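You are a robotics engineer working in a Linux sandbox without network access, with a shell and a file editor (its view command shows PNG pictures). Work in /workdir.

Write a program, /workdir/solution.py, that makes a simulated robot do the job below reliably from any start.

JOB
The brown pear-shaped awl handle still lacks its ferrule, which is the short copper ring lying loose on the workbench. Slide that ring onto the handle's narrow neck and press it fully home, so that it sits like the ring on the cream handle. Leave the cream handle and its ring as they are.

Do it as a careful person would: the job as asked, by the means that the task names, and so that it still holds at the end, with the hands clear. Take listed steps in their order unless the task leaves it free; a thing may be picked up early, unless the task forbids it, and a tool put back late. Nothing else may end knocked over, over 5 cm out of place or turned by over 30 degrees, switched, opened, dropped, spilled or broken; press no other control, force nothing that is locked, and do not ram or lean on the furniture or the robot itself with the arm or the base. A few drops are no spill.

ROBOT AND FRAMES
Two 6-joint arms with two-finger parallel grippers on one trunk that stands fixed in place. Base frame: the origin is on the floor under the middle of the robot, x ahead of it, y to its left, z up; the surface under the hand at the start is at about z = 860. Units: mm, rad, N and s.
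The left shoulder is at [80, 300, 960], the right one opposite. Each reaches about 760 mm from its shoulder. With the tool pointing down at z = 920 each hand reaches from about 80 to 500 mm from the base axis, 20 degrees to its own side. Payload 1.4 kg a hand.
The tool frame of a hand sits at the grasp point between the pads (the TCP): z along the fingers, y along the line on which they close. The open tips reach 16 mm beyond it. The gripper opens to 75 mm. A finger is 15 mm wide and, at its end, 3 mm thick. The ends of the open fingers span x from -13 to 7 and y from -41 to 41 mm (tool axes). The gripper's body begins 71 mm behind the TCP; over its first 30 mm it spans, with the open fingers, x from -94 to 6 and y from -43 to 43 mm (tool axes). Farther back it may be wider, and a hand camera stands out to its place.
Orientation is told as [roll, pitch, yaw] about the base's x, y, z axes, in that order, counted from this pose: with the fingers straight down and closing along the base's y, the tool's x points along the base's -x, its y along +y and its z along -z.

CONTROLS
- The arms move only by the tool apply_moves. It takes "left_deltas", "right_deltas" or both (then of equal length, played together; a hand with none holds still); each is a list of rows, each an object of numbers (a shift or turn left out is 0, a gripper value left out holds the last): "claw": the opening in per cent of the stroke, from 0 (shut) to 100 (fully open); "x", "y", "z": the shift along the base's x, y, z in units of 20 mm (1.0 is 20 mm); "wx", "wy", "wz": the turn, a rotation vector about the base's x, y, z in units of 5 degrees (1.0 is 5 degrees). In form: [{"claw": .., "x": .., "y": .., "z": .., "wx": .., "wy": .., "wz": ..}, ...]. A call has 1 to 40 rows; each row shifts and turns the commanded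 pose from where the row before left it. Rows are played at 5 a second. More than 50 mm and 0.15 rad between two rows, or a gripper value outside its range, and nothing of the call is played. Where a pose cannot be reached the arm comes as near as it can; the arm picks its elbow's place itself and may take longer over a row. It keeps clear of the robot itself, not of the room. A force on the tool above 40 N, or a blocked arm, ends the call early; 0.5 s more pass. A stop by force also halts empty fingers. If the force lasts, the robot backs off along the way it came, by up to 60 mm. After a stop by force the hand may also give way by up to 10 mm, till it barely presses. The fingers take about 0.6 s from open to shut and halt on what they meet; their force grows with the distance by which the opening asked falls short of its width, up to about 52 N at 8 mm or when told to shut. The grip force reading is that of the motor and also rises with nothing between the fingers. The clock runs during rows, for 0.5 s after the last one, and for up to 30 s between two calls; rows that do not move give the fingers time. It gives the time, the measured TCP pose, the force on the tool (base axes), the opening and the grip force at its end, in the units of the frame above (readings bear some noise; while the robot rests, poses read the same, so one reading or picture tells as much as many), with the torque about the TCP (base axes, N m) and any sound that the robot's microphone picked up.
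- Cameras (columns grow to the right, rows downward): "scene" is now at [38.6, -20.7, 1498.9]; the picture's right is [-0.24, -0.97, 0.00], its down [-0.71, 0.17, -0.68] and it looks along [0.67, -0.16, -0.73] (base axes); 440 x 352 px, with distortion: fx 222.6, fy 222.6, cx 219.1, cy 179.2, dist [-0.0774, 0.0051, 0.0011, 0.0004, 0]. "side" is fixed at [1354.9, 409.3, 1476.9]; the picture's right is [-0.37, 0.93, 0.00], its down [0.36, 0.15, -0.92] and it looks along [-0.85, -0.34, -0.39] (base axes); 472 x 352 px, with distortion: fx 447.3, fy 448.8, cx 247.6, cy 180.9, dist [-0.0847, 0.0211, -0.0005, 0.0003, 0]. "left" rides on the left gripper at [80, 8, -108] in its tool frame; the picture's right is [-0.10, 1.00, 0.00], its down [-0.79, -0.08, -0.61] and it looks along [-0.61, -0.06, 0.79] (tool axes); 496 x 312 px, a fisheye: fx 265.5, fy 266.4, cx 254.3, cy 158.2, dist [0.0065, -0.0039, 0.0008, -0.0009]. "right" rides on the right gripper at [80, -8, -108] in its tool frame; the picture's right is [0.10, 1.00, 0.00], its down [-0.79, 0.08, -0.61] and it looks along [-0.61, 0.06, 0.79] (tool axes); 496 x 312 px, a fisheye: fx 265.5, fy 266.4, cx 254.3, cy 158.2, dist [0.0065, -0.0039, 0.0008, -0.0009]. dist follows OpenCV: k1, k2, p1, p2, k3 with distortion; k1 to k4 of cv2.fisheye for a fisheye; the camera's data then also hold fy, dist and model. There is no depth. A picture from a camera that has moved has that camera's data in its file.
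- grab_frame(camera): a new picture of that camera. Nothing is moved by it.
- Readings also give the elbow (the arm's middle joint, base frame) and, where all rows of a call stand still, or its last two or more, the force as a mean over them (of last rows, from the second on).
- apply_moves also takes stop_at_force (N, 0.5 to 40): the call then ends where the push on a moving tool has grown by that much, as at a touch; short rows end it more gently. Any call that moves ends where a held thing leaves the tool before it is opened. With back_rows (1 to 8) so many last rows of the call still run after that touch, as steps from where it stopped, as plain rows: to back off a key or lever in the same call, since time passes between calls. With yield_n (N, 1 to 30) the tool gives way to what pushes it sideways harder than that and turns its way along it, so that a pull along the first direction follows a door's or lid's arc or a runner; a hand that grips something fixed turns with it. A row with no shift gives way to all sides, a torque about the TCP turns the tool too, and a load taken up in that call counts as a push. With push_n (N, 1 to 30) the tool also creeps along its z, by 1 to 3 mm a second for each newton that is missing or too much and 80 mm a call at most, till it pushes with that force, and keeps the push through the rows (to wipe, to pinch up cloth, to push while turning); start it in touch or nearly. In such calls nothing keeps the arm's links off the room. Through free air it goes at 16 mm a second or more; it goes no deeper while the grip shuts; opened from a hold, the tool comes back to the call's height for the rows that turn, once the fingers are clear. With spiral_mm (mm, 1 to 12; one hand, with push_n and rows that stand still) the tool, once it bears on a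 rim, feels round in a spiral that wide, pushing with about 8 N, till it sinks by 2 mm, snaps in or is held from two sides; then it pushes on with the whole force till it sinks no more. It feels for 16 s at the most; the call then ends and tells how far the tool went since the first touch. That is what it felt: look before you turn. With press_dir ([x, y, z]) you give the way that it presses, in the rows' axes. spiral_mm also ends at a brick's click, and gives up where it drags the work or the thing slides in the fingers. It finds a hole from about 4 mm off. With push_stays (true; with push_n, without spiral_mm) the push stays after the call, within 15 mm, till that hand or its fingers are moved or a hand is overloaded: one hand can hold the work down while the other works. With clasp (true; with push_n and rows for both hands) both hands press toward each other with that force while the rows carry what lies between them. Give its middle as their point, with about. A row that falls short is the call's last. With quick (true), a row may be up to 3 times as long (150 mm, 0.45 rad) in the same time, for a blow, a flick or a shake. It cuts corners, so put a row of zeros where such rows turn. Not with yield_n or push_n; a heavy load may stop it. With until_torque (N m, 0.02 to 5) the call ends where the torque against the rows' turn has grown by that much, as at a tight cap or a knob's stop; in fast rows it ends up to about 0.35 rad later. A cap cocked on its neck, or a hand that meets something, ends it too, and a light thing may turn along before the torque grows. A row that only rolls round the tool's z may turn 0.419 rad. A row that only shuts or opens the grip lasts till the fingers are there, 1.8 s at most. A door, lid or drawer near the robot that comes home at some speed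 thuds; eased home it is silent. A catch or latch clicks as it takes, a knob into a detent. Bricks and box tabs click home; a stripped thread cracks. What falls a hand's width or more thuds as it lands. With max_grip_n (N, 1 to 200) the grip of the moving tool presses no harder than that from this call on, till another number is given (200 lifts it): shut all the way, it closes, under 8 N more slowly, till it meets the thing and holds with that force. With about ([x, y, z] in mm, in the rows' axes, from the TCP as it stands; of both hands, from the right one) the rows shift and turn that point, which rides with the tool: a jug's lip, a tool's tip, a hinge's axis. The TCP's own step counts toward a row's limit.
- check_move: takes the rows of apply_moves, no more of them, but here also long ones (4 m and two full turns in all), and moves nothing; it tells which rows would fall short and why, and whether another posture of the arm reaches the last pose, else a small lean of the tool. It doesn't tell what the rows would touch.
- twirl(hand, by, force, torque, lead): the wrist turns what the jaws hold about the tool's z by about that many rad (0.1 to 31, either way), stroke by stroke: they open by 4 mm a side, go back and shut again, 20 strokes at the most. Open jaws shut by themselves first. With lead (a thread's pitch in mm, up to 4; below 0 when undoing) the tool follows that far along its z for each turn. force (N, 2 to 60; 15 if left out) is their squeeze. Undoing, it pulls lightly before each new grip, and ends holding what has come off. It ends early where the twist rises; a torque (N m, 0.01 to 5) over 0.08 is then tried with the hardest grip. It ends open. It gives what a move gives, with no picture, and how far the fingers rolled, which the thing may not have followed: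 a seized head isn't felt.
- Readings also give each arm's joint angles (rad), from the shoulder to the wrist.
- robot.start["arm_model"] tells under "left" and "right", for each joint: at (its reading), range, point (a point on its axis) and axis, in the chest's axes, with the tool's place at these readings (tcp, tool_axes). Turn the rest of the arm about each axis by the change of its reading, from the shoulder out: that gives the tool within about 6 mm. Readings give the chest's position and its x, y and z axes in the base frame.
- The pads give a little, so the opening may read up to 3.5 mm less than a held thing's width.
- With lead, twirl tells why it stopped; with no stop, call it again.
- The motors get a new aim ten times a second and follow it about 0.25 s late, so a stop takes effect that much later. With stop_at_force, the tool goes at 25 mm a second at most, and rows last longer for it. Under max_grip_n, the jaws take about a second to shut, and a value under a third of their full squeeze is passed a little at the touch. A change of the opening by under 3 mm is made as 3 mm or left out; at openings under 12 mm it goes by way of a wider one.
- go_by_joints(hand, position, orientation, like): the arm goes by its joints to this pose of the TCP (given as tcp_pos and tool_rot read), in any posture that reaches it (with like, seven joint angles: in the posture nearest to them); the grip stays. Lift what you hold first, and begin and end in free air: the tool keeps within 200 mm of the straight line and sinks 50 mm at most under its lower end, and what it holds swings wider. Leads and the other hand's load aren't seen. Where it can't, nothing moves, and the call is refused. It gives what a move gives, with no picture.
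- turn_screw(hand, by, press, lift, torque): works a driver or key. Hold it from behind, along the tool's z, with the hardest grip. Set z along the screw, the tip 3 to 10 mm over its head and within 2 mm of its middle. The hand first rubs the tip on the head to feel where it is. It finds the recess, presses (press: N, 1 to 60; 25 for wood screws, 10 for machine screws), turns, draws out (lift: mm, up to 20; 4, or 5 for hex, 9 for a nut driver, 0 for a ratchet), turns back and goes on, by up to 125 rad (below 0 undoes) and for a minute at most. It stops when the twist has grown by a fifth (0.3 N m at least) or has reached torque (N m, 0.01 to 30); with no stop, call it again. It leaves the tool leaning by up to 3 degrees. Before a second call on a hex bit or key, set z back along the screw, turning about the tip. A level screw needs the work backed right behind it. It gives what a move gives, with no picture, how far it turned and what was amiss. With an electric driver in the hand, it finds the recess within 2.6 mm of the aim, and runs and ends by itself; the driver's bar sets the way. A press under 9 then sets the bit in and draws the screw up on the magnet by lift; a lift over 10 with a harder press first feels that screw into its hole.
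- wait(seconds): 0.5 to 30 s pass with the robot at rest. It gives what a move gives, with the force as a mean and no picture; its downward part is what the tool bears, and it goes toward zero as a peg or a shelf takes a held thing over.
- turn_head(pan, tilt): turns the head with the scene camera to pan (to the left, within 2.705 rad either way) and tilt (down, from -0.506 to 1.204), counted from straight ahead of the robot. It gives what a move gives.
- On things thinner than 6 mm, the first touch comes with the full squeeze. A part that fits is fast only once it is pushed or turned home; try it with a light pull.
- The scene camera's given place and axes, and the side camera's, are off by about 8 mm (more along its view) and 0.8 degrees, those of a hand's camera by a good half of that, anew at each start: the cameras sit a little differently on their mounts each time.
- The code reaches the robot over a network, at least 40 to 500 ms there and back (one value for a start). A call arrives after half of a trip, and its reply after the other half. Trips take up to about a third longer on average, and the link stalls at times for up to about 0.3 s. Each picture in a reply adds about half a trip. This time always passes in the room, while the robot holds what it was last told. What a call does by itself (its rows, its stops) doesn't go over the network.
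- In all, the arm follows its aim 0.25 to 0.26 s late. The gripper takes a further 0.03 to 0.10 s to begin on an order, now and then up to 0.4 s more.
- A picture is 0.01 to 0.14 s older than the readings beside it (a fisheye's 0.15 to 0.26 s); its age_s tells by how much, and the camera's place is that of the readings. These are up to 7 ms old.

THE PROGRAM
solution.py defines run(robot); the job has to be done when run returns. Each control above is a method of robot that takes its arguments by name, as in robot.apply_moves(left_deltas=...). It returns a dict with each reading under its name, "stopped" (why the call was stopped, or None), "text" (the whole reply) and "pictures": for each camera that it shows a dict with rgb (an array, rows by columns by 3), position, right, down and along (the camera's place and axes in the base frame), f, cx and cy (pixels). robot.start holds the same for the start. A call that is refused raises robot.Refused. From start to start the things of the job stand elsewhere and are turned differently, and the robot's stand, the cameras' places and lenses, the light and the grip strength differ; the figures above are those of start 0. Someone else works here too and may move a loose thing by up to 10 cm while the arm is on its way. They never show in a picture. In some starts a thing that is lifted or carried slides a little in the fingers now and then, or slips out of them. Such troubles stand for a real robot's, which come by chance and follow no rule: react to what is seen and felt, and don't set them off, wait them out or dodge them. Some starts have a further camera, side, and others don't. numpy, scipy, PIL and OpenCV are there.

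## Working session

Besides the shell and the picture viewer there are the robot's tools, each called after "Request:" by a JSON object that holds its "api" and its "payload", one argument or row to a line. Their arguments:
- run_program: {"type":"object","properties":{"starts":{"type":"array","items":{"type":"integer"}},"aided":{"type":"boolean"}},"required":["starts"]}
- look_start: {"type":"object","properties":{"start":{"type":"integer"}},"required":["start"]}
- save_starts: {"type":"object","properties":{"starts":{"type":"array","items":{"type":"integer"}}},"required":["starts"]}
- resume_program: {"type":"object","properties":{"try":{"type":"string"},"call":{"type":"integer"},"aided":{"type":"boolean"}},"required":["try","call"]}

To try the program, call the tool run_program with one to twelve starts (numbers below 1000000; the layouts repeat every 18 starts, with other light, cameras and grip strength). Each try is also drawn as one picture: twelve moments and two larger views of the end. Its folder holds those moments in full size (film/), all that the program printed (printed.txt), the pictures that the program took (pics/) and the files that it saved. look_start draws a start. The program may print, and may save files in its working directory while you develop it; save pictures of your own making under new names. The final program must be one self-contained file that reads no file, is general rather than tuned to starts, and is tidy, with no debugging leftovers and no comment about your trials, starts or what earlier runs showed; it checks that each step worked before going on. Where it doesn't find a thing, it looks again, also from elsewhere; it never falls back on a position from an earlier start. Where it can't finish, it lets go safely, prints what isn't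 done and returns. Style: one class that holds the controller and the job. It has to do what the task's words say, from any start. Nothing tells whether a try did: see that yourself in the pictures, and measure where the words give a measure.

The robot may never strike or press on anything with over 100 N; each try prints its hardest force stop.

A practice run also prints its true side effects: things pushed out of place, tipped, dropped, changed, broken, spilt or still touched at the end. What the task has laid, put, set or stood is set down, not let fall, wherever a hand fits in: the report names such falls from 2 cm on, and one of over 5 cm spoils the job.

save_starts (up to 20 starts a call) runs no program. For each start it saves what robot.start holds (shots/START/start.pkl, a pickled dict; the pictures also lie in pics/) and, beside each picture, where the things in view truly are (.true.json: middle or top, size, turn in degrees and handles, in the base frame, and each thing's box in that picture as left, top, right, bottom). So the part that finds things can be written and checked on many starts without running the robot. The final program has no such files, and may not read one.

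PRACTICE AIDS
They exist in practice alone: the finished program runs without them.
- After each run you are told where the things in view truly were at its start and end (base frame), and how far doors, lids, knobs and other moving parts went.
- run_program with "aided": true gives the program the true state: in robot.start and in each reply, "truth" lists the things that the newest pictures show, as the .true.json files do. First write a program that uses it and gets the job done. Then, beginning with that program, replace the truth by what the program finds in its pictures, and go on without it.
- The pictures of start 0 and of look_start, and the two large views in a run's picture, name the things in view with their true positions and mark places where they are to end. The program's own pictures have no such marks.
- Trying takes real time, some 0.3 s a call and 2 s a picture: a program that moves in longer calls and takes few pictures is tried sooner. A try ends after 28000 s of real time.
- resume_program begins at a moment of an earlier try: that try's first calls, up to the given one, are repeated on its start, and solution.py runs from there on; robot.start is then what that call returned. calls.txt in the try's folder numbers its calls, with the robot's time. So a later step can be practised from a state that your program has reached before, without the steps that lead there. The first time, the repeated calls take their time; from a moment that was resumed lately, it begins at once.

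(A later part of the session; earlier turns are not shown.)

```bash
cd /workdir && wc -l part_*.py && cat part_job.py
```

```text
    95 part_dev.py
   678 part_job.py
     9 part_job_fing.py
   438 part_job_old.py
   399 part_vision.py
   386 part_vision_old.py
  2005 total

# ---------------------------------------------------------------- the robot

HANDS = ("right", "left")
JOINTS = [0, 1, 3, 4, 5, 6]
STIFFNESS = np.array([80e3, 80e3, 80e3, 10e3, 10e3, 10e3])  # of the joints, N mm / rad
SLACK = np.array([4.5, 13, 9, 7, 5.5, 5]) / 1000            # lead that overcomes their friction, rad
FLEX = 0.07                                                 # give of the links beside that of the joints
FINGERS_DOWN = np.diag([-1.0, 1.0, -1.0])
TIP = np.array([5.0, 0.0, 15.5])                            # lowest corner of a tilted finger, tool axes
FINGER = [(16, -5, 1.5), (4, -13.5, 4.1), (-11, -24, 6.7),  # sections of a finger: z, least x, thickness
          (-26, -34, 12.8), (-41, -45, 19.2), (-62, -60, 29)]
STROKE = 75.0

# Distances from the shoulder: the farthest grips, and where the wrist can still press straight down.
RING_REACH, HANDLE_REACH, PRESS_REACH, WORK_RADIUS = 670, 735, 545, 505
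PARKED, LOOKOUTS = -0.35, (0.0, -0.35, 0.3)                 # swings of a raised arm toward the middle, rad
HOVER = np.array([-4.5, 0, 5])                              # the ring from the neck's end: out, left, up
HOOKS = ((8, 4), (9, 6), (7, 3), (10, 4), (6, 5), (8, 8))     # the ring's lean in degrees, and its drag


class FerruleJob:
    """Drives the two soft arms by their cameras and fits the ferrule."""

    def __init__(self, robot):
        self.robot = robot
        self.reading = robot.start
        chest, chest_axes = np.array(robot.start["chest position"]), np.array(robot.start["chest axes"])
        self.arm = {}
        for hand in HANDS:
            model = robot.start["arm_model"][hand]
            self.arm[hand] = {
                "at": np.array(model["at"])[JOINTS],
                "range": np.array(model["range"])[JOINTS],
                "axes": unit(np.array(model["axis"])[JOINTS] @ chest_axes),
                "points": np.array(model["point"])[JOINTS] @ chest_axes + chest,
                "tcp": np.array(model["tcp"]) @ chest_axes + chest,
                "tool": Rot.from_matrix((np.array(model["tool_axes"]) @ chest_axes).T).as_matrix()}
        self.aim = {hand: self.angles(hand) for hand in HANDS}  # the command, as joint angles
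        self.doubt = {hand: 1.0 for hand in HANDS}              # its variance, beside that of one move
        self.mount = {hand: np.zeros(3) for hand in HANDS}
        self.plumb = {hand: UP for hand in HANDS}               # the vertical as read, in bearings
        self.fitter, self.helper = HANDS
        self.held = None     # the ring's pose in the fitter's tool axes
        self.spot = None     # where the ring was picked up
        self.misses = []     # where a ring was seen from afar but not from near
        self.handle = None   # where the handle was last seen or stood
        self.home = None     # where the handle stood before it was carried
        self.ring_on = False
        self.snapped = False

    # ------------------------------------------------------------ kinematics

    def forward(self, hand, angles):
        """Tool position, rotation and Jacobian at the joint angles."""
        arm = self.arm[hand]
        rotation, shift, axes, points = np.eye(3), np.zeros(3), [], []
        for axis, point, angle in zip(arm["axes"], arm["points"], angles - arm["at"]):
            axes.append(rotation @ axis)
            points.append(rotation @ point + shift)
            joint = turn(axis * angle)
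            shift, rotation = shift + rotation @ (point - joint @ point), rotation @ joint
        position = rotation @ arm["tcp"] + shift
        return position, rotation @ arm["tool"], np.hstack([np.cross(axes, position - points), axes]).T

    def inverse(self, hand, position, rotation, angles):
        """The joint angles nearest to a tool pose, and by how much they miss it."""
        weight = np.array([1, 1, 1, 200, 200, 200])
        for _ in range(40):
            at, turned, jacobian = self.forward(hand, angles)
            miss = np.r_[position - at, turn_between(turned, rotation)] * weight
            if np.linalg.norm(miss) < 1e-3:
                break
            jacobian = jacobian * weight[:, None]
            step = np.linalg.solve(jacobian.T @ jacobian + 50 * np.eye(6), jacobian.T @ miss)
            angles = np.clip(angles + step / max(1, np.abs(step).max() / 0.3), *self.arm[hand]["range"].T)
        return angles, np.linalg.norm(miss)

    def pose(self, hand):
        rotation = Rot.from_euler("xyz", self.reading[hand + "_tool_rot"]).as_matrix()
        return np.array(self.reading[hand + "_tcp_pos"]), rotation @ FINGERS_DOWN

    def angles(self, hand):
        return self.inverse(hand, *self.pose(hand), np.array(self.reading[hand + "_joint angles"])[JOINTS])[0]

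    def opening(self, hand):
        return self.reading[hand + "_grip_width"]

    def radius(self, hand, place):
        return np.linalg.norm((place - self.arm[hand]["points"][0])[..., :2], axis=-1)

    def bearings(self, hand, place, up=UP):
        """The ways out from the shoulder, to the left and up at a place."""
        left = unit(np.cross(up, (place - self.arm[hand]["points"][0]) * [1, 1, 0]))
        return np.array([np.cross(left, up), left, up])

    def posture(self, hand, place, tilt, up=UP):
        """The tool's rotation with the fingers tilted outward from straight down by so many degrees."""
        return self.bearings(hand, place, up).T @ turn([0, -np.radians(tilt), 0]) @ FINGERS_DOWN

    def least_tilt(self, hand, place, tilts, up=UP, spare=20):
        """The first of the tilts with which the hand reaches a place with some to spare, or the last."""
        beyond = place + spare * self.bearings(hand, place)[0]
        for tilt in tilts:
            if self.inverse(hand, beyond, self.posture(hand, place, tilt, up), self.arm[hand]["at"])[1] < 0.5:
                return tilt
        return tilts[-1]

    # ------------------------------------------------------------ motion

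    def play(self, hand, aims, opening=None):
        """Lead the commanded pose through joint aims. Tells whether that ran to its end."""
        poses = [self.forward(hand, q)[:2] for q in (self.aim[hand], *aims)]
        rows = []
        for (start, before), (end, after) in zip(poses, poses[1:]):
            step = np.r_[(end - start) / 20, np.degrees(turn_between(before, after)) / 5]
            parts = int(max(np.linalg.norm(step[:3]) / 2.4, np.linalg.norm(step[3:]) / 1.6)) + 1
            rows += [dict(zip(("x", "y", "z", "wx", "wy", "wz"), (step / parts).tolist()))] * parts
        rows.append({"x": 0})
        if opening is not None:
            rows[0] = dict(rows[0], claw=100 * opening / STROKE)
        for first in range(0, len(rows), 40):
            self.reading = self.robot.apply_moves(**{hand + "_deltas": rows[first:first + 40]})
            self.snapped |= "snap" in self.reading["text"]
            if self.reading["stopped"]:
                self.aim[hand], self.doubt[hand] = self.angles(hand), 10.0
                return False
        self.aim[hand] = aims[-1]
        return True

    def grip(self, hand, opening):
        self.reading = self.robot.apply_moves(**{hand + "_deltas": [{"claw": 100 * opening / STROKE}, {"x": 0}]})

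    def load(self, hand, angles, up=UP):
        """The lead of the joints that makes the tool press down with one newton."""
        return -up @ self.forward(hand, angles)[2][:3] / STIFFNESS

    def move(self, hand, position, rotation=None, opening=None, push=0.0, touching=False, pace=30):
        """Go straight to a pose, each joint led by its slack, pressing down with push on the way."""
        start, before = self.pose(hand)
        swing = np.zeros(3) if rotation is None else turn_between(before, rotation)
        count = int(max(np.linalg.norm(position - start), 300 * np.linalg.norm(swing)) / pace) + 2
        shares = np.linspace(0, 1, count + 1)
        shares -= 0.1 * np.sin(2 * np.pi * shares)
        path = [self.angles(hand)]
        for share in shares[1:]:
            path.append(self.inverse(hand, start + share * (position - start), turn(share * swing) @ before, path[-1])[0])
        ways = np.diff(path, axis=0) / np.diff(shares)[:, None]
        ways = np.vstack([ways, ways[-1]])
        aims = [q + SLACK * np.tanh(way / 0.002) + push * self.load(hand, q) for q, way in zip(path, ways)]
        if not self.play(hand, aims, opening):
            return False
        self.doubt[hand] += 0.01 + np.linalg.norm(position - start) / 600
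        if not touching:
            now = self.angles(hand)
            moved = (np.abs(ways[-1]) > 0.004) & (np.abs(now - path[0]) > 0.002)
            self.doubt[hand] /= 1 + self.doubt[hand]
            self.aim[hand] = self.aim[hand] - self.doubt[hand] * moved * (path[-1] - now)
        return True

    def shift(self, hand, step, **options):
        return self.move(hand, self.pose(hand)[0] + step, **options)

    def back_off(self, hand, distance):
        """Draw the fingers back along themselves."""
        self.shift(hand, -distance * self.pose(hand)[1][:, 2])

    def nudge(self, hand, way, distances):
        """Lead the joints a way with just enough to start them, and on by each of some distances."""
        angles = self.angles(hand)
        rate = np.linalg.solve(self.forward(hand, angles)[2], np.r_[way, 0, 0, 0])
        for distance in distances:
            self.play(hand, [angles + SLACK * np.tanh(rate / 0.0005) + distance * rate])
            yield self.pose(hand)[0]

    def raise_arm(self, hand, swing=PARKED):
        """Hold the hand high and near its shoulder, from where it overlooks the bench."""
        azimuth = (0.4 + swing) * (1 if hand == "right" else -1)
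        place = self.arm[hand]["points"][0] + 400 * np.array([np.cos(azimuth), np.sin(azimuth), 0])
        place[2] = BENCH_Z + 220
        position = self.pose(hand)[0]
        rise = BENCH_Z + TOP_Z + 50 - position[2]
        if rise > 0:
            self.shift(hand, [-0.4 * rise, 0, rise] @ self.bearings(hand, position))
        if np.linalg.norm(place - position) > 25:
            self.move(hand, place, self.posture(hand, place, 24), None if self.holds_ring(hand) else STROKE, pace=40)

    # ------------------------------------------------------------ seeing

    def look(self, hand):
        """A picture from the hand's camera, with its border, the gripper and a held ring masked."""
        pic = dict(self.robot.grab_frame(camera=hand)["pictures"][hand])
        position, rotation = self.pose(hand)
        pic["position"] = np.array(pic["position"]) + rotation @ self.mount[hand]
        pic["image"] = pic["rgb"].astype(np.float32)
        pic["mask"] = np.ones(pic["image"].shape[:2], np.float32)
        pic["mask"][4:int(project(pic, position + rotation @ [-47, 0, -44])[1]), 4:-4] = 0
        for side in (1, -1):
            for sections in zip(FINGER, FINGER[1:]):
                corners = [[x, side * (self.opening(hand) / 2 + y), z] for z, back, thickness in sections
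                           for x, y in ((back, 0), (6.8, 0), (6.8, thickness))]
                cover(pic, position + corners @ rotation.T)
        if self.holds_ring(hand):
            self.measure_held_ring(pic, hand)
            ring, axis = self.ring_in_hand(hand)
            angle = np.arange(12)[:, None] * np.pi / 6
            across, along = axes_seen(pic, ring, axis)[2:]
            circle = ring + (RING_R + 0.3) * (np.cos(angle) * across + np.sin(angle) * along)
            cover(pic, np.vstack([circle, circle + RING_H * axis]))
        return pic

    def calibrate(self, hand):
        self.mount[hand] += mount_shift(self.look(hand), *self.pose(hand), self.opening(hand))

    def holds_ring(self, hand):
        return hand == self.fitter and self.held is not None and abs(self.opening(hand) - 2 * RING_R + 0.7) < 2.0

    def ring_in_hand(self, hand):
        position, rotation = self.pose(hand)
        return position + rotation @ self.held[0], rotation @ self.held[1]

    def measure_held_ring(self, pic, hand):
        """Follow the ring if it has slid in the fingers."""
        position, rotation = self.pose(hand)
        foot, axis = self.ring_in_hand(hand)
        tops = cone(pic, foot + RING_H * axis, 3.5, 0.4, (1,))
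        likeliest = tops[ring_score(pic, tops, axis).argmax()] - RING_H * axis
        guesses = [foot, likeliest] if np.linalg.norm(likeliest - foot) > 1.0 else [foot]
        fits = [fit_ring(pic, guess, axis, doubt=(0.05, 2.0)) for guess in guesses]
        foot, axis, quality, _ = max(fits, key=lambda fit: fit[2])
        change = (foot - position) @ rotation - self.held[0]
        self.note("held", (foot - position) @ rotation, axis @ rotation, quality)
        if quality > 0.85 and abs(change[1] + self.held[0][1]) < 3:
            share = 0.4 if np.linalg.norm(change) < 1.5 else 1.0
            self.held = (self.held[0] + change * [share, 0.2, share],
                         unit(self.held[1] + 0.4 * (axis @ rotation * [1, 0, 1] - self.held[1])))

    def see_ring(self, pic, foot, up, degrees):
        """The pose of a ring that stands within some degrees of where it is expected, or None."""
        top = foot + RING_H * up
        distance = np.linalg.norm(top - pic["position"])
        tops = cone(pic, top, degrees, 1.0, (0.88, 1, 1.14))
        tops = tops[~hidden(pic, tops)]
        best, found = 0.84, None
        for place, score in peaks(unit(tops - pic["position"]) * distance, ring_score(pic, tops, up), 3, 5):
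            if score < 0.03 or best > 0.955:
                break
            guess = pic["position"] + 0.92 * place - RING_H * up  # from too near, it shrinks onto the outline
            foot, axis = fit_ring(pic, guess, up, rounds=5)[:2]
            foot, axis, quality, _ = fit_ring(pic, foot + RING_H / 2 * (axis - up), up)
            self.note("ring", foot, axis, quality, score)
            if quality > best and abs(foot[2] - BENCH_Z) < 45 and axis[2] > np.cos(np.radians(16)):
                best, found = quality, (foot, axis)
        return found

    def neck(self):
        return RING_R if self.ring_on else NECK_R

    def see_handle(self, pic, foot, up, degrees, doubt=4.0):
        """The pose of the handle if it stands within some degrees of where it is expected, or None."""
        guesses = [foot]
        if degrees > 2:
            feet = cone(pic, foot + 40 * up, degrees, 2.0, (0.87, 1, 1.15)) - 40 * up
            guesses += [place for place, _ in peaks(feet, handle_score(pic, feet, up), 3, 12)]
        fits = [fit_handle(pic, guess, up, self.neck(), doubt) for guess in guesses]
        foot, axis, quality = max(fits, key=lambda fit: fit[2])
        self.note("handle", foot, axis, quality)
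        return (foot, axis) if quality > 0.14 else None

    def within_reach(self, places, reach):
        return np.minimum(*(self.radius(hand, places) for hand in HANDS)) < reach
< truncated lines 280-372 >
...g(self, foot):
        """Grip the ring by its upper part, so that its lower end stays free, and lift it."""
        hand = self.fitter
        above_neck = self.work_place(foot) * [1, 1, 0] + (BENCH_Z + TOP_Z + 22) * UP
        least = self.least_tilt(hand, above_neck, range(26, 45), spare=35) + 4

        def grasp(foot, up):
            rotation = self.posture(hand, foot, self.least_tilt(hand, foot + 20 * up, range(least, 50), up, 15), up)
            return foot + [-2.5, 0, 5] @ self.bearings(hand, foot, up) - rotation @ TIP, rotation

        found = self.approach(hand, self.see_ring, foot, grasp, 38.0, [2.5, 2.5, 1.6])
        if found is None:
            self.misses.append(foot)
            return False
        foot, up = found
        position, rotation = self.pose(hand)
        self.held = (foot - position) @ rotation * [1, 0, 1], unit(up @ rotation * [1, 0, 1])
        self.plumb[hand], self.spot = self.bearings(hand, foot) @ up, foot
        self.grip(hand, 0)
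        self.shift(hand, 20 * up, pace=10)
        return self.holds_ring(hand)

    def carry_ring(self, place):
        """Bring the held ring upright to a place."""
        hand = self.fitter
        up = self.plumb[hand] @ self.bearings(hand, place)
        rotation = self.posture(hand, place, self.ring_tilt(), up)
        self.move(hand, place - rotation @ self.held[0], rotation, pace=20)

    def ring_tilt(self):
        """The tilt of the fingers at which the held ring is upright."""
        return np.degrees(np.arctan2(-self.held[1][0], -self.held[1][2]))

    def put_ring_back(self):
        if self.holds_ring(self.fitter):
            height = max(self.ring_in_hand(self.fitter)[0][2], self.spot[2] + 20)
            self.carry_ring(np.r_[self.spot[:2], height])
            self.carry_ring(self.spot + 15 * UP)
            self.set_down(self.fitter, self.pose(self.fitter)[0], 38.0)
        self.held = None

    def carry_handle(self, goal):
        """Take the handle by its waist and stand it at the goal. Tells whether it stands there."""
        hand = self.helper
        foot = self.search(self.find_handles, hand)[0]
        if foot is None or self.radius(hand, foot) > HANDLE_REACH:
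            return False
        farthest = max(foot, goal, key=lambda place: self.radius(hand, place)) * [1, 1, 0] + (BENCH_Z + TOP_Z) * UP
        tilt = self.least_tilt(hand, farthest, range(48, 70, 2), spare=35)

        def grasp(foot, up):
            out = self.bearings(hand, foot)[0]
            return foot + WAIST_Z * up, self.posture(hand, foot, tilt, unit(up - (up @ out) * out))

        def holds_handle():
            return 15 < self.opening(hand) < 26

        found = self.approach(hand, self.see_handle, foot, grasp, STROKE, [4, 2, 2.5])
        if found is None:
            return False
        foot, up = found
        self.grip(hand, 0)
        self.note("gripped", self.opening(hand))
        start, rotation = self.pose(hand)
        place = np.r_[goal[:2], start[2]]
        if holds_handle():
            self.home = foot if self.home is None else self.home
            self.shift(hand, 20 * UP, pace=8)
            self.note("lifted", self.spy(hand))
        if holds_handle():
            self.move(hand, place + 20 * UP, self.bearings(hand, goal).T @ self.bearings(hand, foot) @ rotation, pace=15)
            self.note("carried", self.spy(hand))
        if not holds_handle():
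            self.grip(hand, STROKE)
            self.back_off(hand, 100)
            return False
        self.handle = self.set_down(hand, place, STROKE) - WAIST_Z * UP
        return self.see_handle(self.look(hand), self.handle, up, 6.0) is not None

    # ------------------------------------------------------------ fitting the ring

    def slide_on(self):
        """Hook the leaning ring's low edge on the neck, then right it so that it drops on.
        Gives the handle's pose once the ring is on the neck, or None."""
        hand = self.fitter
        top = self.handle * [1, 1, 0] + (BENCH_Z + TOP_Z) * UP
        up = self.plumb[hand] @ self.bearings(hand, top)
        ways = self.bearings(hand, top, up)
        farther = 2.0  # than the camera judges the handle to be; the ring's touch on the neck tells more

        def bring(place, lean, **options):
            rotation = self.posture(hand, top, self.ring_tilt() + lean, up)
            self.move(hand, place - rotation @ self.held[0], rotation, **options)

        def offset(end):
            return ways @ (self.ring_in_hand(hand)[0] - end)

        def neck_end(degrees=0.0, doubt=0.5):
            pic = self.look(hand)
            sight = unit(top - pic["position"])
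            seen = self.see_handle(pic, top - farther * sight - TOP_Z * up, up, degrees, doubt)
            if seen is None or not self.holds_ring(hand):
                raise LookupError
            return seen[0] + TOP_Z * seen[1] + farther * sight

        try:
            ring = self.ring_in_hand(hand)[0]
            rise = max(0, top[2] + 35 - ring[2])
            self.carry_ring(ring + [-0.8 * rise, 0, rise] @ self.bearings(hand, ring))
            bring(top + [-85, 0, 55] @ ways, 0)
            top = neck_end(15.0)
            ways = self.bearings(hand, top, up)
            bring(top + [-35, 0, 28] @ ways, 0)
            top = neck_end(5.0)
            bring(top + [-12, 0, 14] @ ways, 0, pace=15)
            top = upright = neck_end(3.0)
            bring(top + [-10, 0, 12] @ ways, HOOKS[0][0], pace=15)
            top = neck_end(3.0)
            righting = upright - top
            self.note("righting", ways @ righting)
            for attempt, (lean, drag) in enumerate(2 * HOOKS):
                for k in range(5):
                    bring(top + HOVER @ ways, lean, pace=10)
                    top = neck_end()
                    self.note("at", offset(top))
                    if np.all(np.abs(offset(top) - HOVER) < [2, 1.6 + 0.2 * k, 3.5]):
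                        break
                aside = offset(top)[1]
                bring(top + [HOVER[0], aside, -2.2] @ ways, lean, touching=True, pace=4)
                bring(top + [drag, aside, -1.2] @ ways, lean, touching=True, pace=3)
                self.note("dragged", offset(top), self.spy(hand))
                start = self.pose(hand)[0]
                for position in self.nudge(hand, up, np.arange(-1.6, 4, 0.45)):
                    if (position - start) @ up > 0.25:
                        break
                self.note("eased", offset(top), self.spy(hand))
                angles = self.angles(hand)
                load = self.load(hand, angles, up)
                self.play(hand, [angles + SLACK * np.tanh(load / 0.001) + k * load for k in (0.5, 1.0, 1.5)])
                self.note("pushed", offset(top), self.spy(hand))
                bring(top + righting - 4 * up, -4, push=1.5, touching=True, pace=10)
                end = neck_end(3.0, 2.0)
                self.note("righted", offset(end), lean, drag)
                if -9 < offset(end)[2] < -4:
                    bring(end - 11 * up, 0, push=2.0, touching=True, pace=6)
                    end = neck_end(3.0, 2.0)
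                    self.note("deeper", offset(end))
                if offset(end)[2] < -6 and np.hypot(*offset(end)[:2]) < 5 and not self.repeat(hand, attempt):
                    return end - TOP_Z * up, up
                if offset(end)[2] > -6:
                    farther = np.clip(farther - 1.7 * (offset(end)[2] - 1.0), -8, 13)
                    self.note("farther", farther)
                self.shift(hand, (8 - offset(end)[2]) * up, touching=True, pace=8)
                bring(top + [-8, 0, 9] @ ways, lean, pace=15)
                top = neck_end(3.0)
        except LookupError:
            pass
        return None

    def spy(self, hand):
        return ""

    def repeat(self, hand, attempt):
        return False

    def recess(self, pic, foot, axis):
        """How far the neck's end lies below the rim of the ring on the handle. None with no ring there."""
        expected = foot + (SHOULDER_Z + 1) * axis
        ring, _, quality, depth = fit_ring(pic, expected, axis, 0.8, doubt=(2.0, 1.0))
        self.note("recess", ring - expected, quality, depth)
        return depth if quality > 0.8 else None

    def stand_over_ring(self, foot, up):
        """Bring the nearly shut fingertips just over the ring's rim. Gives their offset from it
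        and the ring's recess, or None."""
        hand = self.fitter
        top = foot + (TOP_Z + 1.5) * up
        rotation = self.posture(hand, foot, self.least_tilt(hand, top + 30 * UP, range(22, 50, 2), spare=35), up)
        self.move(hand, top + 40 * UP - 15 * self.bearings(hand, top)[0] - rotation @ TIP, rotation)
        self.grip(hand, 11.3)
        for k, height in enumerate((20, 10, 4, 4, 4, 4, 4)):
            self.move(hand, top + height * up - rotation @ TIP, rotation, pace=15)
            pic = self.look(hand)
            seen = self.see_handle(pic, top - (TOP_Z + 1.5) * up, up, 3.0 if k else 8.0, 0.5)
            if seen is None:
                return None
            top = seen[0] + (TOP_Z + 1.5) * seen[1]
            if k == 0:
                depth = self.recess(pic, *seen)
            position, turned = self.pose(hand)
            miss = self.bearings(hand, top, up) @ (position + turned @ TIP - top)
            self.note("over", miss)
            if miss[2] < 7 and abs(miss[0]) < 2.5 and abs(miss[1]) < 0.8:
                break
        return miss, depth

    def press(self, miss, up, force):
        """Stand the fingertips on the rim and press straight down, leading each joint by what it gives."""
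        hand = self.fitter
        self.shift(hand, [-miss[0], 0, -miss[2] - 1.5] @ self.bearings(hand, self.pose(hand)[0], up), touching=True, pace=4)
        start, rotation = self.pose(hand)
        angles = self.angles(hand)
        jacobian, load = self.forward(hand, angles)[2], self.load(hand, angles, up)
        aim, now = angles + SLACK * np.tanh(load / 0.001), 0
        for then in (3, 8, 13, force, 13, 5, 0):
            drift = (start + FLEX * now * jacobian[:3] @ load - self.pose(hand)[0]) * [1, 1, 0]
            drift *= max(0, 1 - 2.0 / (np.linalg.norm(drift) + 1e-6))
            change = (1 + FLEX) * (then - now) * load + 0.7 * np.linalg.solve(jacobian, np.r_[drift, 0, 0, 0])
            parts = 3 + abs(then - now) // 4
            if not self.play(hand, [aim + change * (k + 1) / parts for k in range(parts)]):
                break
            aim, now = aim + change, then
            self.note("press", now, self.bearings(hand, start, up) @ (self.pose(hand)[0] - start))
        self.move(hand, start + [-5, 0, 18] @ self.bearings(hand, start), rotation, pace=8)

    # ------------------------------------------------------------ the job

    def fetch_ring(self):
        """Find both parts, share the work out between the hands and pick up the ring."""
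        self.held = None
        self.raise_arm(self.fitter)
        self.handle = self.search(self.find_handles, self.helper)[0]
        if self.handle is None:
            return "the brown handle was not found standing"
        self.raise_arm(self.helper)
        ring, seer = self.search(self.find_rings, self.fitter)
        if ring is None:
            return "the loose ring was not found"
        self.fitter, self.helper = min(HANDS, HANDS[::-1], key=lambda hands: max(
            self.radius(hands[0], ring) - RING_REACH + 20, self.radius(hands[1], self.handle) - HANDLE_REACH))
        self.raise_arm(self.helper)
        if seer != self.fitter:
            ring = self.search(self.find_rings, self.fitter)[0]
            self.raise_arm(self.helper)
        if ring is None or self.radius(self.fitter, ring) > RING_REACH + 20:
            return "the ring is out of reach"
        return None if self.take_ring(ring) else "the ring was not picked up"

    def fetch_handle(self):
        """Have the helper stand the handle where the fitter can work on it."""
        goal = self.work_place(self.spot)
        if goal is self.handle:
            return None
        side = 1 if self.fitter == "left" else -1
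        self.carry_ring(self.spot + [-25, side * 125, 30] @ self.bearings(self.fitter, self.spot))
        carried = self.carry_handle(goal)
        self.raise_arm(self.helper)
        return None if carried else "the handle was not brought within reach"

    def put_ring_on(self):
        hand = self.fitter
        seen = self.slide_on()
        if seen is None:
            self.back_off(hand, 50)
            return "the ring did not go onto the neck"
        self.play(hand, [self.angles(hand)])
        self.grip(hand, 32)
        self.back_off(hand, 40)
        self.held, self.handle, self.ring_on = None, seen[0], True
        return None

    def press_home(self):
        """Press the ring down till it snaps home or is seen to sit level with the neck's end."""
        up = self.plumb[self.fitter] @ self.bearings(self.fitter, self.handle)
        self.snapped = False
        for force in (26, 32, 36):
            over = self.stand_over_ring(self.handle, up)
            if over is None:
                return "the handle was lost from sight"
            self.press(over[0], up, force)
            if self.snapped:
                self.after(up)
                return None
        return "the ring was not pressed home"

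    def after(self, up):
        pass

    def advance(self):
        """Take the job on from the state that it is in. Gives what held it up, or None."""
        trouble = None
        if not self.ring_on:
            if not self.holds_ring(self.fitter):
                trouble = self.fetch_ring()
            trouble = trouble or self.fetch_handle() or self.put_ring_on()
        return trouble or self.press_home()

    def find_handle_again(self):
        place = self.search(self.find_handles, self.helper)[0]
        self.handle = self.handle if place is None else place
        self.raise_arm(self.helper)

    def tidy_up(self):
        """Stand the handle where it stood, lay down a ring that is still held, and clear the bench."""
        if self.home is not None:
            self.raise_arm(self.fitter)
            if not any(self.carry_handle(self.home) for _ in range(3)):
                print("The handle is not back in its place.")
        self.raise_arm(self.helper)
        self.put_ring_back()
        self.raise_arm(self.fitter)

    def run(self):
        for hand in HANDS:
            self.raise_arm(hand)
            self.calibrate(hand)
        for _ in range(6):
            trouble = self.advance()
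            self.note("trouble", trouble)
            if trouble is None:
                break
            if self.ring_on or self.holds_ring(self.fitter):
                self.find_handle_again()
        self.tidy_up()
        print("The ring is pressed home." if trouble is None else f"Not done: {trouble}.")
```

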